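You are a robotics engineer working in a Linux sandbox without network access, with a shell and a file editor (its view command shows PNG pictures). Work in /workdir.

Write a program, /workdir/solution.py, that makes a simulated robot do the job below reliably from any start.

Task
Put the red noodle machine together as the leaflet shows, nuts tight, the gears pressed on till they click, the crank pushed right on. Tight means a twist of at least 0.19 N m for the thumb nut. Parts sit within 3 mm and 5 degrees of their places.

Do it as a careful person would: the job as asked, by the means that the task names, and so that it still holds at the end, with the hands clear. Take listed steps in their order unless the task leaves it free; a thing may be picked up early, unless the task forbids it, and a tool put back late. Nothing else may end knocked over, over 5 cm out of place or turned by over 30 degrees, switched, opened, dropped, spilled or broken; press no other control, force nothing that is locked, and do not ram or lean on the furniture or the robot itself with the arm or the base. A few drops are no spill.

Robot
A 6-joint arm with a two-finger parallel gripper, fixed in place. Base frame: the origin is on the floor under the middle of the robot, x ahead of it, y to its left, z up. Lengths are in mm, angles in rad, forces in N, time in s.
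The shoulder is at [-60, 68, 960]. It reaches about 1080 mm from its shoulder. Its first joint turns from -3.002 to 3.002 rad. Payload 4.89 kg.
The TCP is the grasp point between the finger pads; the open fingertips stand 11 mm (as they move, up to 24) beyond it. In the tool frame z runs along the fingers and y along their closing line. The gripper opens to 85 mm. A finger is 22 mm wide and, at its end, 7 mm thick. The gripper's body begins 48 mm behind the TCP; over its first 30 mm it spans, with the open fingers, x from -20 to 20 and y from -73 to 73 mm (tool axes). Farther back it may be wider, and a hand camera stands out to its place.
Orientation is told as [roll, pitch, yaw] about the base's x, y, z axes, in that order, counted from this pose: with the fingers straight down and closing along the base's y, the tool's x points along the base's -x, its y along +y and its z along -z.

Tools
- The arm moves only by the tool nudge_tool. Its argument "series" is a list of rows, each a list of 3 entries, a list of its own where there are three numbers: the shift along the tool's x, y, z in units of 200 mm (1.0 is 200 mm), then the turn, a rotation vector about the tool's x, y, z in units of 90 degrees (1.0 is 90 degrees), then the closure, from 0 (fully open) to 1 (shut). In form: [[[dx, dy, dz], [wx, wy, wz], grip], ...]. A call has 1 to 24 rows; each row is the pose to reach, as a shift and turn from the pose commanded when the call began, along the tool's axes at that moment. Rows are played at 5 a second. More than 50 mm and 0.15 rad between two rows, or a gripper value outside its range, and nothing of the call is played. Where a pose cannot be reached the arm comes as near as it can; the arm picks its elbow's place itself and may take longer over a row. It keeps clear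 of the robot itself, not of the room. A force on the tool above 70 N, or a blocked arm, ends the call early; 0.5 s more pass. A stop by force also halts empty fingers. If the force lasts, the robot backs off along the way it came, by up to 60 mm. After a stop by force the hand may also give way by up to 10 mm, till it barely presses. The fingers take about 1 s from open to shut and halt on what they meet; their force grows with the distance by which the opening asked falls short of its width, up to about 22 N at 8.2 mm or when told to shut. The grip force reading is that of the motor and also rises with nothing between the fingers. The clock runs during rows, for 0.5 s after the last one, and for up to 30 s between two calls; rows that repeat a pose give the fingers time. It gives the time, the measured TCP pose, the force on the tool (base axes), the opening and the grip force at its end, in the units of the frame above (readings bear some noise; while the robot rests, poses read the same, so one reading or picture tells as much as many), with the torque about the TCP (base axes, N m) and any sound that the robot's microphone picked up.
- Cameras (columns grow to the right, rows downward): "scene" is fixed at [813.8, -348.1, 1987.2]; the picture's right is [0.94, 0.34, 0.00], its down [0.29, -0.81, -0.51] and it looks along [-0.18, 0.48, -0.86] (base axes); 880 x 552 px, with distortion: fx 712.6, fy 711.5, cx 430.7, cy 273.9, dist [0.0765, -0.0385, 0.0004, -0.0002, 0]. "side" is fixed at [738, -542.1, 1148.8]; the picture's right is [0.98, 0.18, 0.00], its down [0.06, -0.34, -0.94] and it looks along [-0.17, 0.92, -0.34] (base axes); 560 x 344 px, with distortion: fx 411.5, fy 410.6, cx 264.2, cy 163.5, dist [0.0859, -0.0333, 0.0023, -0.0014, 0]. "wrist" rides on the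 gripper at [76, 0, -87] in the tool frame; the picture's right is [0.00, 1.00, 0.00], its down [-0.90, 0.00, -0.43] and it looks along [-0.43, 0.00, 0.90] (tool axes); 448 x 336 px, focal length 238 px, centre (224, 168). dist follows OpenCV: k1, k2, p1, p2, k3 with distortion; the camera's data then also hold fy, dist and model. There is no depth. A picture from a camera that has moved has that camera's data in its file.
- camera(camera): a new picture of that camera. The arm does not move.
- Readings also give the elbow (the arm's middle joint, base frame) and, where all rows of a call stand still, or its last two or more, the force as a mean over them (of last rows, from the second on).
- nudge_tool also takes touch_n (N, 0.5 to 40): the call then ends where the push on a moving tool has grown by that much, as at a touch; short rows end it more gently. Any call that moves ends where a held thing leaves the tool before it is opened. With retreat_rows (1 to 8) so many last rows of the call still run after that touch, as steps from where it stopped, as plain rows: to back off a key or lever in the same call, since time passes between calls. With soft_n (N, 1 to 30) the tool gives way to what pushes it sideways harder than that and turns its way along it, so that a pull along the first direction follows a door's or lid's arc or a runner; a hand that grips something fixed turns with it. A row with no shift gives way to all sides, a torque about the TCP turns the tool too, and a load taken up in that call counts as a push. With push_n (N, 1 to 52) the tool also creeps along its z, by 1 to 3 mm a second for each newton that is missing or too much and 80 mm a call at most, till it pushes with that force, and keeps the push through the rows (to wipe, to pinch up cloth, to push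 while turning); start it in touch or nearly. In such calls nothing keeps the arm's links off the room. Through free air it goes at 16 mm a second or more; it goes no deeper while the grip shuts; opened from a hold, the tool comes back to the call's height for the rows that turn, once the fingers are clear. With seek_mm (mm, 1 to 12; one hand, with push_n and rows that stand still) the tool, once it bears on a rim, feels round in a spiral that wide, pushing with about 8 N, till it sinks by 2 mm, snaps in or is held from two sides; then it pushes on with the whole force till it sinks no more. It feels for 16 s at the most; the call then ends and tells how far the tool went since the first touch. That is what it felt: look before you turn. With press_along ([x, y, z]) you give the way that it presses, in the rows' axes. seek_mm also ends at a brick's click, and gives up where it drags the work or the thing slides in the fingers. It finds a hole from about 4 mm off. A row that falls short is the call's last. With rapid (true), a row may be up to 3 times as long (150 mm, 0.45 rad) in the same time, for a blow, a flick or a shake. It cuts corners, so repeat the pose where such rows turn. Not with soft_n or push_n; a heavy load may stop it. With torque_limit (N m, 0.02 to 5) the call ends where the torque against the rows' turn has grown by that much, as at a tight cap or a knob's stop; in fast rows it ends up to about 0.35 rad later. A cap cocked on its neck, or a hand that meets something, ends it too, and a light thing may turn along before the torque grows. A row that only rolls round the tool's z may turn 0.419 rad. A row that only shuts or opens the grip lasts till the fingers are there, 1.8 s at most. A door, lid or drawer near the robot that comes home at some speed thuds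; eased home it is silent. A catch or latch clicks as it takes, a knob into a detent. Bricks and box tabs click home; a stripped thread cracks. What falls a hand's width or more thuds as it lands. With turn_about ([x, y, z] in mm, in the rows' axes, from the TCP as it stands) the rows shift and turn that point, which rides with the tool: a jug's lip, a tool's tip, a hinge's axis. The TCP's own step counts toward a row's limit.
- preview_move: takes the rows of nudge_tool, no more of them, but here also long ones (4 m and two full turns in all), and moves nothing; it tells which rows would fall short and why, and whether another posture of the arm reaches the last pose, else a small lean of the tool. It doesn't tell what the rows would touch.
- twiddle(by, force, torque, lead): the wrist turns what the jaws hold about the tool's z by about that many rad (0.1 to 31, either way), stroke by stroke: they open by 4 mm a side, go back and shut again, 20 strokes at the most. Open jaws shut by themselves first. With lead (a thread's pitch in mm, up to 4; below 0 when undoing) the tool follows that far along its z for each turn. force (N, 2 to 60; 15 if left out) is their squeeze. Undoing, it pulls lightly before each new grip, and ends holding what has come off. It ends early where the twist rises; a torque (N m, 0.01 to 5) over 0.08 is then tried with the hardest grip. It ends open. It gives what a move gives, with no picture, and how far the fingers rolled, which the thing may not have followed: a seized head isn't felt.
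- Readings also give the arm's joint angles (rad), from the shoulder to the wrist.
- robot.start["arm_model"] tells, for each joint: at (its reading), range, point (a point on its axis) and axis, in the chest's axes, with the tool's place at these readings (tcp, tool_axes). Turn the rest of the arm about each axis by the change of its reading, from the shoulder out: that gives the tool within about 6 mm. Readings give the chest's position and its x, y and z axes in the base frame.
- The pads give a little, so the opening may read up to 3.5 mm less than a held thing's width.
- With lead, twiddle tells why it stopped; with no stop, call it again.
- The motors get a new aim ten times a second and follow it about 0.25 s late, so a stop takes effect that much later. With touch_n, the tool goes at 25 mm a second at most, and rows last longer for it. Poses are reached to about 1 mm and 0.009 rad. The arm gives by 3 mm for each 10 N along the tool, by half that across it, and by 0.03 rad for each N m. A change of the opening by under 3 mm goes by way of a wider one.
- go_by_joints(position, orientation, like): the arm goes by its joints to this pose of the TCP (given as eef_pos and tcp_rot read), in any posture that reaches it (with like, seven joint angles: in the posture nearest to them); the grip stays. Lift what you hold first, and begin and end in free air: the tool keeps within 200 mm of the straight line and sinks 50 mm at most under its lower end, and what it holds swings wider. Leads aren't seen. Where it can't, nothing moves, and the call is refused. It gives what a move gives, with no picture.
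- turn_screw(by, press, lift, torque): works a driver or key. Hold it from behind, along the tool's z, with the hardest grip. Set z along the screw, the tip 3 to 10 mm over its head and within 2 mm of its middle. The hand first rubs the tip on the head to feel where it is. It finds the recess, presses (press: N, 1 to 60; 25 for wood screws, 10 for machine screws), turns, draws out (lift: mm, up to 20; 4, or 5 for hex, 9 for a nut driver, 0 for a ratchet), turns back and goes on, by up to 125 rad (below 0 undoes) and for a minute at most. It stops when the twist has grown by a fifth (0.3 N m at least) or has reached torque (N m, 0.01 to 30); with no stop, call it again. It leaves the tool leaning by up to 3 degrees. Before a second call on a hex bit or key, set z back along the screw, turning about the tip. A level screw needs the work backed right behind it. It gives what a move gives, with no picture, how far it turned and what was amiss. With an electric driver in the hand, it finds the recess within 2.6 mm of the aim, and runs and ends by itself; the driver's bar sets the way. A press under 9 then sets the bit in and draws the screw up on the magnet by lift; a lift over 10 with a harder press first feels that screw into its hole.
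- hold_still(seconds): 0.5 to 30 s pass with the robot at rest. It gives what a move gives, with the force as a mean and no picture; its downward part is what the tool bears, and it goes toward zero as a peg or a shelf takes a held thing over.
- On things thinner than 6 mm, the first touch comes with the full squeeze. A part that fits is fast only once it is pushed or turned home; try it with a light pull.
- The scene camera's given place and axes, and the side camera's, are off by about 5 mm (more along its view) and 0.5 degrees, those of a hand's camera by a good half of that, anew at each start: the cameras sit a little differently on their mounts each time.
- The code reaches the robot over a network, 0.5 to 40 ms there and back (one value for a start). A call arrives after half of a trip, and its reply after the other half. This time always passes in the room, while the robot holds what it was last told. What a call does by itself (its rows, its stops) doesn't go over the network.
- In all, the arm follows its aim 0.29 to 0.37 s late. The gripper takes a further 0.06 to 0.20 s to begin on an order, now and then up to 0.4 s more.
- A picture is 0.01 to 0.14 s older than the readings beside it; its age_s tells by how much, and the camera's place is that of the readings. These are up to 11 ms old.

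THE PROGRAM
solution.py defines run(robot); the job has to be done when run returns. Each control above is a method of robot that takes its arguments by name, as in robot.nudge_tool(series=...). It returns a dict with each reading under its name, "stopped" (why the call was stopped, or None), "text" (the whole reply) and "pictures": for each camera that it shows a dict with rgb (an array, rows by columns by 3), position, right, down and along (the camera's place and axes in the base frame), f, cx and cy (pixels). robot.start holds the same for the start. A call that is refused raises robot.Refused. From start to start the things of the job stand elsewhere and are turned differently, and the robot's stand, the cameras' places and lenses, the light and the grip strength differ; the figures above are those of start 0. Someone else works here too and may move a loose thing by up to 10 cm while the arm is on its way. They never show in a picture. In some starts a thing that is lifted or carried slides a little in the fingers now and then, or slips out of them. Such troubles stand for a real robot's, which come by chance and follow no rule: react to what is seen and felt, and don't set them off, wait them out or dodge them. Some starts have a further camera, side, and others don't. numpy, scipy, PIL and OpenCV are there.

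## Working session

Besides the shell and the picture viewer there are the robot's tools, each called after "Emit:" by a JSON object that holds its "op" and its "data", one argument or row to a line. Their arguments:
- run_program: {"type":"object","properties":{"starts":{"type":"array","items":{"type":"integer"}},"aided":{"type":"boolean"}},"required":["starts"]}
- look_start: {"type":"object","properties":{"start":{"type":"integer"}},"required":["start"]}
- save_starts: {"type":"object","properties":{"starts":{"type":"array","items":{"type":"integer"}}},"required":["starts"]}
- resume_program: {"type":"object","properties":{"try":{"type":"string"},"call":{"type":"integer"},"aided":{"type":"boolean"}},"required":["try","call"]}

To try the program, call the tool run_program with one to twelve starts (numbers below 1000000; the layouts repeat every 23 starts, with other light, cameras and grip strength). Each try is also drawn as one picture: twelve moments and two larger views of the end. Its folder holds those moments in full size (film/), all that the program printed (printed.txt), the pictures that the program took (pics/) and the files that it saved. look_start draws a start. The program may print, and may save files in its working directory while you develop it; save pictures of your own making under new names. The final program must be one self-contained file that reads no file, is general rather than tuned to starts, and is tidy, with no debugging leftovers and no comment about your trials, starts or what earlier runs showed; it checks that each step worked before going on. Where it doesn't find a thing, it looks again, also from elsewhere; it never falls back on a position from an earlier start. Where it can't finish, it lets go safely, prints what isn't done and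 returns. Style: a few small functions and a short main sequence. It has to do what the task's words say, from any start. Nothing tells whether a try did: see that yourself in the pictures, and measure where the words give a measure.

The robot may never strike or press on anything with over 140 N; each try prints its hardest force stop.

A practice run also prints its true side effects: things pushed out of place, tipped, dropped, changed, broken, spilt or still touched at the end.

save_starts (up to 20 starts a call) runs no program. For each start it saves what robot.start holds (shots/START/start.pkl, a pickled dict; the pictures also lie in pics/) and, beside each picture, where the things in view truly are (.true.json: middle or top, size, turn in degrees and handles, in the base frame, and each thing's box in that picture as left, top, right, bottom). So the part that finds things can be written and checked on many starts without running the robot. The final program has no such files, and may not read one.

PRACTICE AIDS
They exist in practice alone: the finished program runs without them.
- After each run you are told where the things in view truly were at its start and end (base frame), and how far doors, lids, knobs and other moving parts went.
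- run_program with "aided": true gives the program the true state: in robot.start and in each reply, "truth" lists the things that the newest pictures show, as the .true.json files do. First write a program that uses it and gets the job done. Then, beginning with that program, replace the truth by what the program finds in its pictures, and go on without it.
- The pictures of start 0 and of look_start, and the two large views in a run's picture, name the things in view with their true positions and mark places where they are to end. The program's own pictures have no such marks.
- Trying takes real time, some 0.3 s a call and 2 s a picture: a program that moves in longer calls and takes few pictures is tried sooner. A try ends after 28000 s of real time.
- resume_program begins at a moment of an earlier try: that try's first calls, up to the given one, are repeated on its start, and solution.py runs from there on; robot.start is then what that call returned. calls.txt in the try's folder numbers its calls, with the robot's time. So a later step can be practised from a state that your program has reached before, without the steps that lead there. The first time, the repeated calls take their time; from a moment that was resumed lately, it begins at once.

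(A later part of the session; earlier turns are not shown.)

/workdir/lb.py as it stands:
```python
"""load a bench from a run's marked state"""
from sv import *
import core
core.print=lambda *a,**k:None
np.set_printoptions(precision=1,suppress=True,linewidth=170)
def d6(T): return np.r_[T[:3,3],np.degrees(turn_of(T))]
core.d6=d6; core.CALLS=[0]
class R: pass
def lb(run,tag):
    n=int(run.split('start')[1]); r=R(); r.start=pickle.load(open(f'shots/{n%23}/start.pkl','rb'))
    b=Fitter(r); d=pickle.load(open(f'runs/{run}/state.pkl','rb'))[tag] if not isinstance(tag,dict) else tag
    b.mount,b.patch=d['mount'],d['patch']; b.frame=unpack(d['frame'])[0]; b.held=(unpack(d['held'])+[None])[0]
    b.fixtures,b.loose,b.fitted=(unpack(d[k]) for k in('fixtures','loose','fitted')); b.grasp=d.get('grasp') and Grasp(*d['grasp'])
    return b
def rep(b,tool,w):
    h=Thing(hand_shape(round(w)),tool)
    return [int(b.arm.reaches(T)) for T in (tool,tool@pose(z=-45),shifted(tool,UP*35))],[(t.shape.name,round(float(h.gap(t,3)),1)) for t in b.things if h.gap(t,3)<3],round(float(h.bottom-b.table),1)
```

```bash
cd /workdir && cat src/e_vision.py
```

```text
# ---------------------------------------------------------------- seeing

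CELL, PAD = 2., 135                  # the search maps: mm per cell, cells of margin
NEARBY = np.array([(0, 0, 0), (5, 0, 0), (-5, 0, 0), (0, 5, 0), (0, -5, 0)])        # where a fit is begun from


def some(items, count):
    return items[np.unique(np.linspace(0, len(items) - 1, count).astype(int))]


class View:
    """A picture with its camera's place; free marks the pixels that may be used."""

    def __init__(self, picture, gain=1.):
        axes = Rotation.from_matrix(np.transpose([picture[k] for k in ('right', 'down', 'along')]))
        self.T = pose(*picture['position'], *axes.as_rotvec())
        self.K = np.array([[picture['f'], 0, picture['cx'] - .5], [0, picture.get('fy', picture['f']), picture['cy'] - .5], [0, 0, 1]])
        rgb = cv2.undistort(picture['rgb'], self.K, np.array(picture['dist'])) if 'dist' in picture else picture['rgb']
        self.image = cv2.GaussianBlur((rgb * gain).astype('f4'), (0, 0), .6)
        self.free = np.zeros(rgb.shape[:2], 'u1')
        self.free[3:-3, 3:-3] = 1

    def on_hand(self, tool, width, mount):
        """Seats the view on the hand, and masks the fingers out."""
        self.nominal = placed(self.T, moved(tool, CAMERA[:3, 3]))
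        self.T, self.tool = self.nominal @ mount, tool
        for solid in fingers(width):
            hull = cv2.convexHull(self.project(moved(tool, solid.reshape(-1, 3))).round().astype('i4'))
            cv2.fillConvexPoly(self.free, hull, 0)
            cv2.polylines(self.free, [hull], True, 0, 5)
        return self

    def project(self, points):
        h = moved(inv(self.T), points) @ self.K.T
        return h[..., :2] / np.maximum(h[..., 2:], 1)

    def shows(self, points, others=()):
        """Which points lie in the picture, clear of the fingers and of the other things."""
        u, v = np.clip(self.project(points).round(), 0, np.array(self.free.shape[::-1]) - 1).astype(int).T
        shown = self.free[v, u] > 0
        for other in others:
            back = inv(other.T)
            shown[shown] = ~other.shape.hides(moved(back, self.T[:3, 3]), moved(back, points[shown]))
        return shown

    def colours(self, points, others=()):
        return self.image[tuple(self.project(points[self.shows(points, others)]).round().astype(int).T[::-1])]

    def match(self, thing, reach, others=()):
        """Looks up to reach pixels across each visible edge of a thing for the picture's edge.

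        Gives the offsets, the edges' strengths, the points, and the pixels that each point crosses per mm of its travel.
        """
        i = thing.shape.visible(moved(inv(thing.T), self.T[:3, 3]))
        i = i[self.shows(moved(thing.T, thing.shape.points[i]), others)]
        points = moved(thing.T, thing.shape.points[i])
        if not len(i):
            return np.zeros(0), np.zeros(0), points, points
        at = self.project(points)
        along = unit(self.project(points + .1 * thing.shape.along[i] @ thing.T[:3, :3].T) - at)
        across, steps = along[:, ::-1] * (1, -1), np.arange(-reach - 1, reach + 1.01, .5)
        strips = [cv2.remap(self.image, ((at + k * along)[:, None] + steps[:, None] * across[:, None]).astype('f4'),
                            None, cv2.INTER_CUBIC, borderMode=cv2.BORDER_REPLICATE) for k in (-1, 0, 1)]
        profile = sum(strips) / 3
        slope, askew = norm(profile[:, 2:] - profile[:, :-2], axis=2), norm(strips[2] - strips[0], axis=2)[:, 2:-2] / 2
        before, here, after, steps = slope[:, :-2], slope[:, 1:-1], slope[:, 2:], steps[2:-2]
        merit = ((here >= before) & (here > after)) * np.sqrt(here) * np.exp(-(steps / (reach + .5)) ** 2)
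        best = np.arange(len(i)), merit.argmax(1)
        bend = np.minimum((before - 2 * here + after)[best], -1e-6)
        offset = steps[best[1]] + np.clip((before - after)[best] / bend / 4, -.5, .5)
        strength = np.clip((here[best] - 2) / 12, 0, 1) * (merit[best] > 0) * np.exp(-(askew[best] / (.35 * here[best] + 1)) ** 2)
        seen = moved(inv(self.T), points)
        rates = np.c_[across, -np.sum(across * seen[:, :2], 1) / seen[:, 2]] * self.K[0, 0] / seen[:, 2:]
        return offset, strength, points, rates @ self.T[:3, :3].T


def rates_about(T, points, rates):
    """Pixels crossed per shift along, and per turn about, the axes of T."""
    rates = rates @ T[:3, :3]
    return np.c_[rates, np.cross(moved(inv(T), points), rates)]


def fit(thing, views, spread, others=(), reaches=(5, 3, 2, 1.5, 1.5), pivot=None, mount_spread=(0,) * 6):
    """A copy of the thing whose edges match the views; spread says how far it may give along and about the pivot's axes.

    With mount_spread the camera's seat on the hand is fitted as well, and the views are corrected.
    """
    pivot = pose(*thing.centre) if pivot is None else pivot
    spread, total = np.r_[spread, mount_spread], np.zeros(12)
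    others = [t for t in others if any(t.may_hide(thing, view.T[:3, 3]) for view in views)]
    for reach in reaches:
        matches = [view.match(thing, reach, others) for view in views]
        offset, strength, points, rates = (np.concatenate(v) for v in zip(*matches))
        by_mount = np.vstack([-rates_about(view.T, *m[2:]) for view, m in zip(views, matches)])
        slopes, step = np.c_[rates_about(pivot, points, rates), by_mount] * spread, np.zeros(12)
        for _ in range(5):
            weighted = slopes.T * strength / (1 + ((offset - slopes @ step) * 4 / reach) ** 2)
            step = np.linalg.solve(weighted @ slopes + np.eye(12), weighted @ offset - total)
        total += step
        thing = thing.carried(pivot @ pose(*(step * spread)[:6]) @ inv(pivot))
        for view in views:
            view.T = view.T @ pose(*(step * spread)[6:])
    hits, shares = np.sqrt(strength) * np.exp(-((offset - slopes @ step) / .7) ** 2), unit(rates @ thing.T[:3, :3]) ** 2
    by_axis = (hits @ shares + 5 * hits.sum() / (len(hits) + 10)) / (shares.sum(0) + 5)
    thing.support, thing.evidence = np.prod(by_axis) ** (1 / 3), np.sum(hits - .3)
    return thing


def has_colour(rgb, colour):
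    r, g, b = np.moveaxis(rgb, -1, 0) + 3
    return {'red': (r > 1.5 * g) & (r > 1.5 * b), 'blue': (b > 1.7 * r) & (b > 1.2 * g), 'brass': (g > 1.45 * b) & (g > .68 * r),
            'black': (g < 80) & (b < 1.45 * r) & (r < 1.4 * g), 'steel': (g > 70) & (b < 1.25 * r) & (g < 1.6 * b), None: g > 0}[colour]


def colours_of(thing, views, others=()):
    return np.vstack([view.colours(moved(thing.T, thing.shape.inner), others) for view in views])


class EdgeMaps:
    """The edges that several views agree on, over level planes above a patch of the table.

    An edge is a complex number with twice its angle, so that clutter cancels out.
    """

    def __init__(self, views, patch, half):
        self.views, self.levels = views, {}
        self.size = tuple(int(h * 2 / CELL) for h in half)
        self.corner = patch @ pose(-half[0], -half[1])

    def mean(self, height, measure):
        """A measure of the pictures, laid onto the plane at a height and averaged over the views."""
        total, count = 0, .5
        for view in self.views:
            P = (inv(view.T) @ shifted(self.corner, UP * height))[:3]
            P = np.c_[P[:, :2] * CELL, P[:, 3]]
            image, free = (cv2.warpPerspective(a, view.K @ P, self.size, flags=cv2.INTER_LINEAR | cv2.WARP_INVERSE_MAP)
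                           for a in (view.image, view.free.astype('f4')))
            y, x = np.ogrid[:self.size[1], :self.size[0]]
            depth = ((P[2, 0] * x + P[2, 1] * y + P[2, 2]) / (view.T[2, 3] - self.corner[2, 3])).astype('f4')
            weight = cv2.erode(free, None) * np.clip(1.8 - depth, .02, 1) * (depth > 0)
            total, count = total + weight * measure(image), count + weight
        return total / count

    @staticmethod
    def edges(image):
        image = np.sqrt(image + 10)
        edge = ((cv2.Sobel(image, -1, 0, 1, ksize=1) - 1j * cv2.Sobel(image, -1, 1, 0, ksize=1)) ** 2).sum(2)
        return edge / (abs(edge) + cv2.GaussianBlur(abs(edge), (0, 0), 1.5) + .15)

    def level(self, height):
        if height not in self.levels:
            edges = np.pad(self.mean(height, self.edges), PAD)
            self.levels[height] = edges.real.astype('f4'), edges.imag.astype('f4')
        return self.levels[height]

    def room(self):
        """For each cell, how far it is to anything but plain table or tray."""
        busy = cv2.GaussianBlur(self.mean(2, lambda image: abs(self.edges(image))), (0, 0), 1.5)
        seen = self.mean(2, lambda image: 1)
        plain = np.pad(((busy < .2 * seen) & (seen > .4))[1:-1, 1:-1], 1)
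        return cv2.distanceTransform(plain.astype('u1'), cv2.DIST_L2, 3) * CELL

    def stamp(self, planes, points, shares):
        """For each cell, the weighted sum of padded planes at points around it."""
        (w, h), total = self.size, np.zeros(self.size[::-1], 'f4')
        for plane, (x, y), share in zip(planes, (points[:, :2] / CELL).round().astype(int) + PAD, shares):
            cv2.scaleAdd(plane[y:y + h, x:x + w], share, total, total)
        return total

    def search(self, shape, rest, turns, count):
        """The likeliest poses of a shape that lies as rest says, anywhere and turned by any of the given angles."""
        i = shape.visible(moved(inv(rest), moved(rest, shape.centre) + (3, 5, 2000)))
        i = some(i[abs(shape.along[i] @ rest[2, :3]) < .3], 90)
        points, inner = moved(rest, shape.points[i]), moved(rest, some(shape.inner, 23))
        double = (shape.along[i] @ (rest[0, :3] + 1j * rest[1, :3])) ** 2
        weights = 1 / np.sqrt((abs(double - double[:, None]) < 1).sum(1))
        planes = [plane for z in points[:, 2] for plane in self.level(5 * round(z / 5))]
        if shape.colour:
            tint = np.pad(self.mean(inner[:, 2].mean(), lambda image: has_colour(image, shape.colour)), PAD).astype('f4')
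        best, which = np.full(self.size[::-1], -1.), np.zeros(self.size[::-1])
        for turn in turns:
            shares = (double * np.exp(2j * turn) * weights / weights.sum()).view(float)
            score = self.stamp(planes, moved(pose(rz=turn), points).repeat(2, 0), shares)
            if shape.colour:
                share = self.stamp([tint] * len(inner), moved(pose(rz=turn), inner), [1 / len(inner)] * len(inner))
                score = share + score if shape.colour == 'black' else score * (np.minimum(share, .6) + .1)
            which[score > best] = turn
            best = np.maximum(best, score)
        found = []
        for _ in range(count):
            y, x = np.unravel_index(best.argmax(), best.shape)
            found.append(Thing(shape, self.corner @ pose(x * CELL, y * CELL, rz=which[y, x]) @ rest))
            cv2.circle(best, (int(x), int(y)), int(4 + (shape.radius / 40) ** 2), -1, -1)
        return found


def nearest_views(thing, views, count):
    points = moved(thing.T, thing.shape.points[::7])
    merit = [view.shows(points).mean() / norm(thing.centre - view.T[:3, 3]) for view in views]
    return [views[i] for i in np.argsort(merit)[::-1][:count]]


def measure(thing, views, others, spread=(6, 6, 3, .04, .04, .15), reaches=(5, 3, 2, 1.5, 1.5)):
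    """Fits a resting thing, and lowers its support if its colour is wrong."""
    views = nearest_views(thing, views, 4)
    thing = fit(thing, views, spread, others, reaches)
    right = has_colour(colours_of(thing, views, others), thing.shape.colour)
    thing.support *= min(1, 1.25 * right.sum() / (len(right) + 1))
    return thing


def settle(part, views, others, table):
    """Measures a part from close by; it is taken to lie level, on a tray or beside it, unless a lean fits clearly better."""
    def measured(T, spread):
        return measure(Thing(part.shape, T), views, others, spread, reaches=(8, 5, 3, 2, 1.5))
    tries = [measured(part.T, (4, 4, 2, .02, .02, .03))]
    tries[0].evidence -= .08 * abs(tries[0].evidence) + 8
    for rest, floor in itertools.product(HANDLING[part.shape].rests, (table, table - TRAY_FLOOR)):
        up = part.T[:3, :3] @ rest[2, :3]
        if up[2] > .9 and abs(floor + rest[2, 3] - part.T[2, 3]) < 9:
            level = placed(pose(0, 0, 0, *np.cross(up, UP)) @ part.T, np.r_[part.T[:2, 3], floor + rest[2, 3]])
            tries += [measured(level @ pose(*by @ rest[:3, :3]), (3, 3, .1, .001, .001, .03)) for by in NEARBY]
    return max(tries, key=lambda t: t.evidence)


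def best_way_round(thing, views, others):
    """Tries a thing that looks much the same when turned about, from places nearby."""
    ways = 4 if thing.shape is GEAR else 2
    twins = [placed(pose(rz=2 * np.pi * k / ways) @ thing.T, thing.T[:3, 3]) for k in range(ways)]
    tries = [measure(Thing(thing.shape, T @ pose(*by)), views, others, reaches=(5, 2.5, 1.5)) for T in twins for by in NEARBY]
    return measure(max(tries, key=lambda t: t.evidence), views, others, reaches=(3, 2, 1.5, 1.5))


def find(shape, rests, maps, others, count, turns=np.arange(120) * np.pi / 60, least=.2):
    """Up to count things of a shape on the maps' patch, the surest first, none of them inside another thing."""
    guesses = [g for rest in rests for g in maps.search(shape, rest, turns, 20 + 4 * count)]
    tries = [measure(g, maps.views, others, reaches=(5, 2.5, 1.5)) for g in guesses if not any(g.overlaps(t, 5) for t in others)]
    tries = [best_way_round(t, maps.views, others) for t in sorted(tries, key=lambda t: -t.merit)[:3 + 2 * count]]
    found = []
    for thing in sorted(tries, key=lambda t: -t.merit):
        if thing.support > least and not any(thing.overlaps(t, 1.5) for t in others + found):
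            found.append(thing)
    return found[:count]


def blue_blobs(maps, size):
    """The blue areas on a patch, each as how unlike it is to a rectangle of that size, and its middle."""
    blobs = []
    for gain, gap in itertools.product((.85, 1, 1.2, 1.4), (9, 23)):
        blue = (maps.mean(8, lambda image: has_colour(image * (1 / gain, 1, 1), 'blue')) > .02).astype('u1')
        blue = cv2.morphologyEx(cv2.morphologyEx(blue, cv2.MORPH_OPEN, np.ones((3, 3))), cv2.MORPH_CLOSE, np.ones((gap, gap)))
        for outline in cv2.findContours(blue, cv2.RETR_EXTERNAL, cv2.CHAIN_APPROX_SIMPLE)[0]:
            (middle, sides, _), area = cv2.minAreaRect(outline), cv2.contourArea(cv2.convexHull(outline))
            if area * CELL ** 2 > .3 * np.prod(size):
                misfit = abs(np.sort(sides) * CELL / np.sort(size) - 1).sum() - area / np.prod(sides)
                blobs.append((misfit, moved(maps.corner, np.r_[middle, 0] * CELL)))
    return blobs


def name_rollers(rollers, views):
    """The two yellowest rollers are ribbed; of the others, the one with a long shaft is the drive roller."""
    def yellowness(roller):
        r, _, b = np.median(colours_of(roller, nearest_views(roller, views, 4)), 0) + 3
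        return r / b
    rollers = sorted(rollers, key=yellowness)
    long = [best_way_round(Thing(DRIVE, r.T), views, []) for r in rollers[:2]]
    k = int(np.argmax([a.evidence - b.evidence for a, b in zip(long, rollers)]))
    return [long[k], rollers[1 - k]] + [Thing(RIBBED, r.T) for r in rollers[2:]]
```

```bash
cd /workdir && cat src/f_bench.py; cat t40.py
```

```text
# ---------------------------------------------------------------- the table and what is on it

TABLE, TABLE_GREY = 740., np.array([132, 118, 114])
HALF_TURN = np.arange(60) * np.pi / 60
SWEEP_SHIFTS = (0, 50, -50)
FRAME_BEARINGS = ((.3, -.45, 270), (1.2, .3, 290), (2.6, 0, 250), (-.2, .3, 330), (-1.3, 0, 240), (-2.6, 0, 300))
SEAT_BEARINGS = ((0, .3, 220), (1.6, .3, 220), (-1.6, .3, 220), (0, -.4, 220))
SEARCH_BEARINGS = ((0, -.3, 330), (0, .3, 330), (1.5, .3, 300), (-1.5, .3, 300))


class Bench:
    """What the robot knows of its table, and the looks and moves that rest on that."""

    def __init__(self, robot):
        self.robot, self.arm = robot, Arm(robot)
        self.mount, self.gain = np.eye(4), 1.                            # the hand camera's errors of seat and colour
        self.frame = self.patch = self.held = self.last_seen = None      # held: in the tool's frame
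        self.fixtures, self.loose, self.fitted = [], [], []       # fitted: in the machine frame's own

    @property
    def table(self):
        return self.patch[2, 3]

    @property
    def machine(self):
        return [self.frame] + [part.carried(self.frame.T) for part in self.fitted] if self.frame else []

    @property
    def things(self):
        return self.machine + self.loose + self.fixtures

    def around(self, thing=None):
        """What may hide a thing or stand in its place."""
        load = [self.held.carried(self.arm.T)] if self.held else []
        return [t for t in self.things + load if t is not thing and t.shape is not TRAY]

    def is_clear(self, tool, width, margin, load=None, but=None, height=0):
        """Whether the hand, and a load in it, would keep a margin from the things on the table, and a height above it."""
        movers = [Thing(hand_shape(round(width)), tool)] + ([load.carried(tool)] if load else []) + self.arm.wrist_joints(tool)
        return (min(m.bottom for m in movers) > self.table + max(margin, height)
                and all(m.gap(t, margin) >= margin for t in self.things if t is not but for m in movers))

    def travel(self, goal):
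        """Goes up, across and down to a pose, as low as the things on the way allow."""
        arm = self.arm
        least = 70 * (norm((goal - arm.T)[:2, 3]) > 120)
        for height in max(arm.T[2, 3], goal[2, 3]) + np.arange(0, 400, 25):
            a, b = (arm.within_reach(shifted(T, UP * (height - T[2, 3]))) for T in (arm.T, goal))
            across = arm.route(a, b)
            if all(self.is_clear(T, arm.width, 18, self.held, height=least) for T in across):
                break
        if arm.play(arm.route(arm.T, a) + across + arm.route(b, goal)):
            raise Trouble('the arm was stopped on its way')

    def approach(self, goal):
        if norm((goal - self.arm.T)[:3, 3]) < 25 and norm(turn_of(inv(goal) @ self.arm.T)) < .3:
            self.arm.line(goal)
        else:
            self.travel(goal)

    def look(self):
        self.arm.rest()
        return View(self.arm.picture(), self.gain).on_hand(self.arm.T, self.arm.width, self.mount)

    def look_from(self, tool):
        """A picture from a pose, or from as far above it as the open hand needs."""
        for lift in range(0, 300, 15):
            raised = self.arm.within_reach(shifted(tool, UP * lift))
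            if self.is_clear(raised, 85, 10, self.held):
                break
        self.travel(raised)
        if not self.held and self.arm.closure:
            self.arm.open_to(85)
        return self.look()

    def look_round(self, centre, bearings):
        """Pictures of a point from several sides, leans and distances."""
        views, out = [], np.arctan2(centre[1], centre[0])
        for yaw, pitch, distance in bearings:
            tool = pose(rz=out + yaw) @ pose(ry=pitch) @ DOWN
            views.append(self.look_from(placed(tool, centre - moved(tool @ CAMERA, (0, -.12 * distance, distance)))))
        return views

    def sweep(self, shift=0):
        """Pictures of the whole patch, there and back."""
        stations = [(m * s, y + shift, m) for y, m in ((90, -1), (-150, 1)) for s in np.linspace(-460, 460, 7)]
        return [self.look_from(self.patch @ pose(x, y, 300, rx=-.15) @ pose(rz=np.pi * (m < 0)) @ DOWN) for x, y, m in stations]

    def table_maps(self, views):
        return EdgeMaps(views, self.patch @ pose(0, -50), (660, 400))

    def maps_round(self, point):
        centre = np.r_[point[:2], self.table]
        return EdgeMaps(self.look_round(centre, SEARCH_BEARINGS), placed(self.patch, centre), (170, 170))

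    # ------------------------------------------------------------ finding things

    def find_trays(self):
        """Lays the working patch over the two trays that the fixed camera shows; its y points to the robot's side."""
        for turn in (.8, -1.6, .8):
            view = View(self.robot.camera(camera='scene')['pictures']['scene'])
            blobs = blue_blobs(EdgeMaps([view], pose(650, 0, TABLE), (650, 1200)), np.ptp(TRAY.corners, axis=0)[:2])
            pairs = [(one + other, a, b) for (one, a), (other, b) in itertools.product(blobs, blobs) if 480 < norm(b - a) < 760 and a[1] < b[1]]
            if pairs:
                _, a, b = min(pairs, key=lambda pair: pair[0])
                self.patch = pose(*(a + b) / 2, rz=np.arctan2(*(b - a)[1::-1]))
                return
            self.arm.line(pose(rz=turn) @ self.arm.T)
        raise Trouble('the trays were not found')

    def find_leaflet(self, views):
        """The leaflet stands behind the machine; its printed lines mislead, so it is tried at many places along its foot."""
        behind = EdgeMaps(views, self.patch @ pose(0, -280), (400, 150))
        guesses = find(LEAFLET, [pose()], behind, self.machine, 1, np.pi + rad(np.arange(-21, 22, 3)))
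        tries = [measure(Thing(LEAFLET, guess.T @ pose(y=y)), views, self.machine) for guess in guesses for y in range(-160, 161, 10)]
        return sorted(tries, key=lambda t: t.merit)[-1:]

    def balance(self, views):
        """Sets the hand camera's colours so that the table, which fills most of the patch, is of one and the same grey."""
        points = moved(self.patch, np.mgrid[-650:651:25, -400:301:25, :1].reshape(3, -1).T)
        gain = TABLE_GREY / np.median(np.vstack([view.colours(points) for view in views]), 0)
        self.gain = self.gain * gain
        for view in views:
            view.image *= gain

    def calibrate(self, views):
        """Fits the frame's place and the hand camera's true seat together; tells whether they match the views well."""
        tries = []
        for depth, turn in itertools.product((0, 8, -8), ENDS):
            for view in views:
                view.T = view.nominal @ pose(z=depth)
            frame = Thing(FRAME, placed(turn @ self.frame.T, np.r_[self.frame.T[:2, 3], TABLE]))
            for reaches in ((9, 6, 4, 3), (3, 2, 1.5, 1.5)):
                frame = fit(frame, views, (3, 3, 1, .003, .003, .02), reaches=reaches, mount_spread=(2, 2, 3, .005, .005, .005))
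            tries.append((frame, inv(views[0].nominal) @ views[0].T))
        print('  calibrate', 0, [round(t.evidence) for t, _ in tries], '%.2f' % max(t.support for t, _ in tries))  # DEV
        self.frame, self.mount = max(tries, key=lambda pair: pair[0].evidence)
        self.patch[2, 3] = self.frame.T[2, 3]
        for view in views:
            view.T = view.nominal @ self.mount
        return self.frame.support > .35

    def find_frame(self):
        """Sweeps the table till the frame is found and measured; gives the sweep's pictures."""
        for shift in SWEEP_SHIFTS:
            views = self.sweep(shift)
            self.balance(views)
            self.frame = next(iter(find(FRAME, [pose()], self.table_maps(views), [], 1, least=.1)), None)
            self.fixtures = self.find_leaflet(views)
            if self.frame and self.calibrate(views + self.look_round(self.frame.centre, FRAME_BEARINGS)):
                return views
        raise Trouble('the frame was not found')

    def survey(self):
        """Finds the frame, the fixtures and the loose parts."""
        self.find_trays()
        maps = self.table_maps(self.find_frame())
        self.fixtures += find(TRAY, [pose()], maps, self.machine, 2, HALF_TURN, least=.12)
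        for shift in SWEEP_SHIFTS:
            maps = self.table_maps(self.sweep(shift)) if shift else maps
            rows = find(GEAR_ROW, [pose(z=25)], maps, self.around(), 1, HALF_TURN, least=.12)
            rollers = find(SMOOTH, ROLLER.rests[:1], maps, self.around() + rows, 4)
            print('  stock', 0, len(rows), len(rollers))  # DEV
            if rows and len(rollers) == 4:
                break
        else:
            raise Trouble('the gears and rollers were not all found')
        self.fixtures.append(Thing(GEAR_RACK, rows[0].T))
        self.loose = [Thing(GEAR, rows[0].T @ pose(y=y)) for y in PEGS] + name_rollers(rollers, maps.views)
        for shape, count in ((GUARD, 1), (CRANK, 1), (HOPPER, 1), (NUT, 4), (WIPER, 2), (BAR, 2)):
            self.loose += find(shape, HANDLING[shape].rests, maps, self.around(), count)

    def search(self, shape):
        """Looks for a missing part where one was last, then all over the table; each guess is checked from close by."""
        for shift in [None] * (self.last_seen is not None) + list(SWEEP_SHIFTS[:2]):
            maps = self.maps_round(self.last_seen) if shift is None else self.table_maps(self.sweep(shift))
            for guess in find(shape, HANDLING[shape].rests, maps, self.around(), 2, least=.25):
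                part = settle(guess, self.look_round(guess.centre, SEAT_BEARINGS), self.around(), self.table)
                print('  SEARCH', shape.name, shift, d6(inv(self.patch) @ part.T).round(), '%.2f %.2f' % (guess.support, part.support))  # DEV
                if part.support > .3:
                    return part
        raise Trouble(f'no {shape.name} was found')

    def locate(self, shape):
        """The loose parts of a shape, at least one."""
        if not any(t.shape is shape for t in self.loose):
            self.loose.append(self.search(shape))
        return [t for t in self.loose if t.shape is shape]

    def confirm(self, part, views):
        """Measures a part anew; one that the last view does not show in its place is given up as missing."""
        seen = settle(part, views, self.around(part), self.table)
        last = fit(seen, views[-1:], (3, 3, .1, .001, .001, .03), self.around(part), reaches=(6, 4, 2, 1.5))
        print('   confirm', part.shape.name, (seen.centre - part.centre).round(1), 'z %.1f' % (seen.T - self.patch)[2, 3], '%.2f %.2f' % (seen.support, last.support), (last.centre - seen.centre).round(1))  # DEV
        if seen.support < .2 or last.support < .17 or norm(last.centre - seen.centre) > 3:
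            self.loose.remove(part)
            self.last_seen = part.centre
            raise Trouble(f'the {part.shape.name} is not where it was')
        part.T = seen.T

    def follow_frame(self, view):
        """Where a view does not show the frame in its place, it is found anew; tells whether the hand went off for that."""
        seen = fit(self.frame, [view], (2, 2, .1, .001, .001, .02), self.around(self.frame))
        print('      frame', d6(inv(self.frame.T) @ seen.T)[[0, 1, 5]].round(1), '%.2f' % seen.support)  # DEV
        if seen.support > .25 and norm(seen.centre - self.frame.centre) < 1.6 and norm(turn_of(inv(self.frame.T) @ seen.T)) < .012:
            return False
        maps = self.maps_round(self.frame.centre)
        tries = [measure(self.frame, maps.views, self.around(self.frame))] + find(FRAME, [pose()], maps, [], 1, least=0)
        self.frame = fit(max(tries, key=lambda t: t.evidence), maps.views, (2, 2, .1, .001, .001, .02), self.around(self.frame))
        print('  FRAME anew', d6(inv(seen.T) @ self.frame.T).round(1), '%.2f' % self.frame.support)  # DEV
        return True


from lb import *
import glob
def quick(r):
    V=getviews(r)[:20]; b=lb(r,0)
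    if r=='020_start30': b.mount=pose(-1.5,3.6,5.8); b.patch[2,3]=740; t=[t for t in truth(7) if t['name']=='machine frame'][0]; T=pose(rz=rad(t['yaw'])); b.frame=Thing(FRAME,placed(T,np.array(t['centre'])-moved(T,(-16,0,68))))
    for v in V: v.T=v.nominal@b.mount
    if r=='020_start30': b.frame=fit(b.frame,V,(1,1,1,.003,.003,.01),mount_spread=(2,2,3,.005,.005,.005))
    b.balance(V[:14]); b.fixtures=b.fixtures[:1]; b.loose=[]; return b,V[:14]
if __name__=='__main__':
  for r in [x[5:] for g in sys.argv[1:] for x in sorted(glob.glob('runs/'+g))]:
    b,V=quick(r); n=int(r.split('start')[1]); g=np.mean([q['centre'] for q in truth(n%23) if q['name']=='gear'],0); cy=[t['yaw'] for t in truth(n%23) if t['name']=='crank'][0]
    T=pose(rz=rad(cy+90)); T=placed(T,g-moved(T,(6,0,0))); maps=b.table_maps(V); t=measure(Thing(GEAR_ROW,T),V,b.around())
    G=maps.search(GEAR_ROW,pose(z=25),HALF_TURN,24); k=np.argmin([norm(x.centre-t.centre) for x in G])
    print(n,'true %.2f %d'%(t.support,t.evidence),(t.T-T)[:3,3].round(),'guess',k,d6(inv(T)@G[k].T).round()[[0,1,5]],[(d6(inv(T)@t.T).round()[[0,1,2,5]].tolist(),float(round(t.support,2)),round(t.evidence)) for t in find(GEAR_ROW,[pose(z=25)],maps,b.around(),2,HALF_TURN,least=0)],flush=True)
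```

```bash
cd /workdir && cat src/c_arm.py src/d_handling.py src/g_plan.py
```

```text
# ---------------------------------------------------------------- the arm

DOWN = pose(ry=np.pi)                # the tool at zero roll, pitch and yaw
CAMERA = pose(76.3, 0, -86.7) @ pose(ry=-.4457) @ pose(rz=np.pi / 2)
HOUSING = Shape('wrist joint', [rod(2, 65, -65, 65)], gap=10)


def tip_reach(width):
    """How far the fingertips stand beyond the TCP at an opening."""
    return np.sqrt(57.5 ** 2 - (width / 2 - 5.5) ** 2) - 33.2


def fingers(width):
    """The two fingers and the palm as solids in the tool frame."""
    tip, w = tip_reach(width), width / 2
    outlines = [(11, [(w, tip), (w + 7, tip), (w + 7.5, tip - 38), (w, tip - 38)]),
                (9, [(w + 7, tip - 6.5), (w + 12, tip - 6.5), (w + 14.5, tip - 11), (w + 15, tip - 38), (w + 7, tip - 38)]),
                (19, [(w + 2, tip - 38), (w + 15, tip - 33), (w + 32, tip - 48), (w + 34, -55), (10, -55)]),
                (20, [(0, -48), (40, -48), (40, -60), (0, -60)])]
    return [prism(0, np.array(outline) * (m, 1), -half, half) for half, outline in outlines for m in BOTH]


@lru_cache(None)
def hand_shape(width):
    """Fingers, body, wrist and camera in the tool frame."""
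    return Shape('hand', fingers(width) + [box(-20, 20, -66, 66, -90, -55), rod(2, 44, -260, -78), box(50, 98, -22, 22, -112, -76)], gap=4)


def tilt_of(T):
    return np.arccos(np.clip(-T[2, 2], -1, 1))


def lean_and_yaw(T):
    """Splits a tool's orientation into a lean from the vertical and a turn about the vertical."""
    axis = np.cross(-UP, T[:3, 2])
    lean = unit(axis) * np.arctan2(norm(axis), -T[2, 2])
    return lean, yaw_of(pose(0, 0, 0, *-lean) @ T @ DOWN)


def tool_at(point, yaw, lean=(0, 0, 0)):
    return pose(*point, *lean) @ pose(rz=yaw) @ DOWN


class Arm:
    """Moves the tool and keeps the latest readings."""
    JOINTS = [0, 1, 3, 4, 5, 6]

    def __init__(self, robot):
        self.robot, self.closure, self.least_width, self.heard = robot, 0., None, ''
        self.note(robot.start)
        model, chest = robot.start['arm_model'], np.array(robot.start['chest position'])
        self.home, self.limits, self.pivots, self.axes = (
            np.array(model[k])[self.JOINTS] for k in ('at', 'range', 'point', 'axis'))
        self.pivots = self.pivots + chest
        self.home_tool = pose(*(model['tcp'] + chest))
        self.home_tool[:3, :3] = np.transpose(model['tool_axes'])

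    def note(self, reply):
        self.reply, self.width = reply, reply['width']
        self.heard += str(reply.get('heard', ''))
        self.T = pose(*reply['eef_pos'], *Rotation.from_euler('xyz', reply['tcp_rot']).as_rotvec()) @ DOWN
        if self.least_width and self.width < self.least_width:
            self.least_width = None
            raise Trouble('the part slipped out of the fingers')
        return reply

    def links(self, q):
        """The tool's pose, and a point on each joint's axis with its direction, at these joint angles."""
        link, pivots, axes = np.eye(4), [], []
        for pivot, axis, angle in zip(self.pivots, self.axes, q - self.home):
            pivots.append(moved(link, pivot))
            axes.append(link[:3, :3] @ axis)
            turn = pose(0, 0, 0, *axis * angle)
            turn[:3, 3] = pivot - moved(turn, pivot)
            link = link @ turn
        return link @ self.home_tool, np.array(pivots), np.array(axes)

    def joints_for(self, T):
        """Joint angles that reach T with the elbow up and some travel to spare, or None."""
        out = T[:2, 3] - self.pivots[0, :2]
        swing = np.arctan2(out[1], out[0]) - np.arcsin(min(1, 134 / norm(out)))
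        q = np.array([swing, .5, 1.4, 1.9, np.pi / 2, wrap(swing - lean_and_yaw(T)[1])])
        for _ in range(20):
            tool, pivots, axes = self.links(q)
            error = np.r_[(T - tool)[:3, 3] / 300, turn_of(T @ inv(tool))]
            if abs(error).max() < 1e-3:
                q[5] = wrap(q[5])
                inside = np.all(abs(q - self.limits.mean(1)) < np.diff(self.limits)[:, 0] / 2 - .06)
                return q if inside and q[2] > .25 and .35 < q[4] < 2.8 else None
            J = np.vstack([np.cross(axes, tool[:3, 3] - pivots).T / 300, axes.T])
            step = np.linalg.solve(J.T @ J + 1e-4 * np.eye(6), J.T @ error)
            q += step * min(1, .4 / abs(step).max())
        return None

    def wrist_joints(self, T):
        """The housings of the wrist's joints, which come low where the tool leans far."""
        q = self.joints_for(T) if tilt_of(T) > .9 else None
        return [] if q is None else [Thing(HOUSING, pose(*at)) for at in (*self.links(q)[1][3:5], moved(T, (0, 0, -242)))]

    def reaches(self, *poses):
        return all(self.joints_for(T) is not None for T in poses)

    def play(self, path, **options):
        """Runs through the poses; returns why it stopped early, or None."""
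        origin = self.T
        for k in range(0, len(path), 24):
            steps = [inv(origin) @ T for T in path[k:k + 24]]
            rows = [[(S[:3, 3] / 200).tolist(), (turn_of(S) / (np.pi / 2)).tolist(), self.closure] for S in steps]
            if self.note(self.robot.nudge_tool(series=rows, **options))['stopped']:
                return self.reply['stopped']
            origin = path[k:k + 24][-1]
        return None

    def within_reach(self, T):
        """T, drawn toward the robot if it is too far out."""
        for back in range(0, 400, 15):
            near = shifted(T, -back * unit(T[:3, 3] * (1, 1, 0))) @ pose(rz=back / 2000)
            if self.reaches(near):
                return near
        return T

    def route(self, start, goal, step=40.):
        """Poses along a straight line; the wrist turns the way round that its range allows."""
        (lean0, yaw0), (lean1, yaw1) = lean_and_yaw(start), lean_and_yaw(goal)
        shift, turn = (goal - start)[:3, 3], wrap(yaw1 - yaw0)
        if abs(turn) > .1 or norm(shift) > 60:
            a, b = self.joints_for(start), self.joints_for(goal)
            if a is not None and b is not None:
                about = (b[0] - b[5]) - (a[0] - a[5])
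                turn = about + wrap(turn - about)
        count = int(max(norm(shift) / step, (abs(turn) + norm(lean1 - lean0)) / .13)) + 1
        return [tool_at(start[:3, 3] + shift * t, yaw0 + turn * t, lean0 + (lean1 - lean0) * t) for t in np.arange(1, count + 1) / count]

    def line(self, goal, step=40., **options):
        return self.play(self.route(self.T, goal, step), **options)

    def press(self, way, force, rows=8, **options):
        """Creeps along a way until the tool pushes with that force."""
        return self.play([self.T] * rows, push_n=force, press_along=(way @ self.T[:3, :3]).tolist(), **options)

    def open_to(self, width):
        self.closure, self.least_width = float(np.clip(1 - width / 85, 0, 1)), None
        self.play([self.T])

    def rest(self):
        self.note(self.robot.hold_still(seconds=.5))

    def picture(self):
        return self.robot.camera(camera='wrist')['pictures']['wrist']


# ---------------------------------------------------------------- how each part lies, is held and goes in

# holds: the tool's poses in the part's frame.  width: the part's width between the pads.  cost: how awkward that is.
Grip = namedtuple('Grip', 'cost holds width')

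# rests: how the part may lie.  twins: turns of its seat that serve as well.  way: the side of the frame that it comes from.
# entry: how far from its seat it first meets the machine.  shorts: how far from its seat the fingers may leave it.
Handling = namedtuple('Handling', 'rests grips twins way entry shorts')


def spins(axis, step):
    return [pose(**{axis: a}) for a in rad(np.arange(0, 360, step))]


ENDS, ROUND, ONLY, ALONG = spins('rz', 180), spins('rx', 10), [pose()], (0, 15, -15, 30, -30)


def grips(at, width, bite, offsets=(0,), turns=ONLY, pitches=range(-40, 41, 10), cost=0):
    """Ways to pinch a part along the y of a place on it, with the fingertips reaching beyond that place by bite."""
    tool = DOWN @ pose(z=bite - tip_reach(width))
    return [Grip(cost + abs(pitch) + abs(offset) / 100, [at @ turn @ pose(offset, ry=pitch) @ end @ tool for turn in turns], width)
            for offset, pitch, end in itertools.product(offsets, rad(pitches), ENDS)]


LIP, STEEP = pose(0, -7.25, 101.5), range(-50, 51, 5)
ROLLER = Handling([pose(z=24), pose(z=18)], grips(pose(), 28.2, 6, ALONG, ROUND), spins('rx', 5), UP, 34, (0, 4, 8, 12, 15))
HANDLING = {
    WIPER: Handling([pose(z=38)], grips(pose(z=-7), 4, 7, ALONG), ENDS, UP, 23, (0,)),
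    DRIVE: ROLLER, SMOOTH: ROLLER, RIBBED: ROLLER,
    BAR: Handling([pose(z=27), pose(z=11, rx=np.pi / 2)],
                  grips(pose(z=-4), 14, 4, (0, 14, -14, 52, -52)) + grips(pose(z=-11.5, rx=-np.pi / 2), 23, 1.5, (15, -15, 50, -50))
                  + grips(pose(z=-5, rx=-np.pi / 2), 10, 1.5, (67, -67))
                  + grips(pose(z=13.5, rz=np.pi / 2), 69.2, 3.5, pitches=(82, -82)), ENDS, UP, 24, (0,)),
    NUT: Handling([pose(z=4)], [g for bite in (5, 3, 1) for g in grips(pose(z=11), 25.8, bite, turns=spins('rz', 15)[:12], cost=(5 - bite) / 16)], spins('rz', 30), UP, 14, (5.5,)),
    GEAR: Handling([pose(z=25)], grips(pose(18.5), 18, 6, turns=ROUND), ROUND, (-1, 0, 0), 16, (4, 6.5)),
    GUARD: Handling([pose(z=4)], grips(LIP, 20.5, 8, ALONG + (48, -48), pitches=STEEP) + grips(LIP, 20.5, 3, ALONG, cost=.05), ONLY, UP, 17, (6.5, 8)),
    HOPPER: Handling([pose(z=4)], grips(pose(z=38), 47.6, 10, ALONG) + grips(pose(z=40), 46.2, 12, turns=[pose(rx=.243), pose(rx=-.243)], cost=.2),
                     ENDS, UP, 12, (0,)),
    CRANK: Handling([pose(z=14), pose(z=14, rx=np.pi)],
                    grips(pose(7.5), 20, 5, (-2.5, -4, -5), ROUND, range(-40, 41, 5))
                    + grips(pose(22.4, 32.5, rz=np.pi / 2), 4.8, 0, turns=spins('rx', 180), pitches=STEEP, cost=.3),
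                    ROUND, (1, 0, 0), 22, (2, 4, 5)),
}
FREE_STANDING = (BAR, NUT, GUARD, HOPPER, CRANK)
ROCKED = [pose(0, m * 7, -23, rx=-m * .21) @ pose(0, -m * 7, 23) for m in (0, 1, -1)]      # leans from which a bar drops onto its legs

# The leaflet's steps: each part with its seat in the frame.
STEPS = ([(WIPER, pose(0, y, 78.6)) for y in (-47, 47)]
         + [(shape, pose(0, y, AXLE_Z)) for shape, y in zip((DRIVE, SMOOTH, RIBBED, RIBBED), SLOTS)]
         + [(BAR, pose(m * 67, 0, BAR_TOP, rz=np.pi / 2)) for m in BOTH]
         + [(NUT, pose(m * 67, n * 72, BAR_TOP)) for m in BOTH for n in BOTH]
         + [(GEAR, pose(-80.1, y, AXLE_Z, rz=np.pi)) for y in SLOTS]
         + [(GUARD, pose(-101.7, 0, 14, rz=np.pi / 2)), (HOPPER, pose(0, -32, 115)), (CRANK, pose(80.3, -47, AXLE_Z, rx=-np.pi / 2))])


# ---------------------------------------------------------------- choosing grasps and places

Goal = namedtuple('Goal', 'poses way shorts lead', defaults=(UP, (0,), 35))      # where a part is to go, and from where
Grasp = namedtuple('Grasp', 'cost hold width opening')
SLACKS = ((0, 7, 1.8), (.15, 5, 1.5), (.3, 3.2, 1.2), (.8, 2.3, .3))            # cost, a finger's gap to the part, and to others


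def leaving(part, tool):
    """The tool's way out with a part: a gear first comes off its peg."""
    free = shifted(tool, part.T[:3, 0] * 26 * (part.shape is GEAR))
    return free, shifted(free, UP * 35)


class Planner(Bench):
    """Works out where the hand has room and reach."""

    def __init__(self, robot):
        super().__init__(robot)
        self.slacks, self.balked = SLACKS[:-1], []        # balked: tool poses that the fingers could not get to

    def seat_goal(self, shape, seat):
        how = HANDLING[shape]
        return Goal([self.frame.T @ seat @ twin for twin in how.twins], self.frame.T[:3, :3] @ how.way, how.shorts, how.entry + 22)

    def placing(self, hold, width, goal, part=None):
        """The pose of a goal to which the hand can bring a part most nearly upright, and how far short it must stop; or None."""
        poses = [T for T in goal.poses if tilt_of(T @ hold) < max(1, tilt_of(hold) + .1)]
        for short, T in itertools.product(goal.shorts, sorted(poses, key=lambda T: round(tilt_of(T @ hold), 2))):
            tool = shifted(T @ hold, goal.way * short)
            path = tool, tool @ pose(z=-32), shifted(T @ hold, goal.way * goal.lead)
            if all(self.is_clear(at, width + 4, .8, but=part) for at in path) and self.arm.reaches(*path[::-1]):
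                return T, short
        return None

    def fitting_slack(self, part, tool, width):
        """The cost and the opening with which the fingers can go round a part and take it out, or None."""
        free, lifted = leaving(part, tool)
        if self.arm.reaches(tool, tool @ pose(z=-45), lifted):
            for cost, slack, margin in self.slacks:
                if all(self.is_clear(T, width + 2 * slack, margin) for T in (tool, tool @ pose(z=-12), tool @ pose(z=-30))):
                    load = part.carried(inv(tool)) if part.shape is GEAR else None
                    return (cost, width + 2 * slack) if self.is_clear(lifted, width, 1) and self.is_clear(free, width, .3, load, part) else None
        return None

    def pose_cost(self, tool):
        return tilt_of(tool) + sum(.6 for T in self.balked if norm((T - tool)[:3, 3]) < 10 and abs(T[:3, 1] @ tool[:3, 1]) > .9)

    def plan_grasp(self, part, goal=None):
        """The least awkward grasp that suits both the part's place and a goal, or None."""
        how, best, unsuited = HANDLING[part.shape], None, set()
        options = [(grip.cost + self.pose_cost(part.T @ hold), k, hold) for k, grip in enumerate(how.grips) for hold in grip.holds]
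        for cost, k, hold in sorted(options, key=lambda option: option[0]):
            if best and cost > best.cost:
                break
            width = how.grips[k].width
            slack = k not in unsuited and tilt_of(part.T @ hold) < .9 and self.fitting_slack(part, part.T @ hold, width)
            if slack and (not best or cost + slack[0] < best.cost):
                if goal and not self.placing(hold, width, goal, part):
                    unsuited.add(k)
                else:
                    best = Grasp(cost + slack[0], hold, width, slack[1])
        return best

    def free_spots(self, shape, maps):
        """For each way round, the spot on bare table or tray where a part has most room, near the robot and off the machine."""
        room, spots = np.pad(maps.room(), PAD), []
        y, x = np.mgrid[0:maps.size[1]:5, 0:maps.size[0]:5].reshape(2, -1)
        at = moved(maps.corner, np.c_[x, y, 0 * x] * CELL)
        merit = np.minimum(norm((at - self.frame.centre)[:, :2], axis=1), 260) - abs(norm(at[:, :2], axis=1) - 600) / 2
        for rest, turn in itertools.product(HANDLING[shape].rests, spins('rz', 30)):
            outline = (moved(turn @ rest, some(shape.points, 80))[:, :2] / CELL).round().astype(int) + PAD
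            space = room[y[:, None] + outline[:, 1], x[:, None] + outline[:, 0]].min(1)
            score = np.where(space > 8, merit + 6 * np.minimum(space, 35), -np.inf)
            k = score.argmax()
            on_tray = any(t.shape is TRAY and t.distance(at[k:k + 1] + 2 * UP) < 0 for t in self.fixtures)
            if space[k] > 8:
                spots.append((score[k], placed(maps.corner, at[k] - UP * TRAY_FLOOR * (not on_tray)) @ turn @ rest))
        return [Goal([T @ lean for lean in (ROCKED if shape is BAR and T[2, 2] > .9 else ONLY)]) for _, T in sorted(spots, key=lambda spot: -spot[0])]

    def plan_supposing(self, mover, T, part, goal):
        """The grasp for a part that there would be if the mover, which may be that part, stood at T."""
        real, mover.T = mover.T, T
        grasp = self.plan_grasp(part, goal)
        mover.T = real
        return grasp

    def plan_move(self, part, goal):
        """A thing and a spot for it that bring a part nearer to its goal: the part itself, or what is in its way."""
        def distance(thing):
            return min(norm(thing.centre - part.centre), norm(thing.centre - goal.poses[0][:3, 3]))
        maps = None
        for mover in [t for t in sorted(self.loose, key=distance) if t.shape in FREE_STANDING][:4]:
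            helps = mover is part or self.plan_supposing(mover, shifted(mover.T, UP * 2000), part, goal)
            if not (helps and self.plan_grasp(mover)):
                continue
            maps = maps or self.table_maps(self.sweep())
            spots = self.free_spots(mover.shape, maps)
            upright = Goal([T for spot in spots if spot.poses[0][2, 2] > .9 for T in spot.poses])
            for then, spot in itertools.product([goal, upright] if mover is part and part.T[2, 2] < .9 else [goal], spots):
                if self.plan_grasp(mover, spot) and self.plan_supposing(mover, spot.poses[0], part, then):
                    return mover, spot
        self.slacks = SLACKS
        raise Trouble(f'there is no good way to grip the {part.shape.name}')
```

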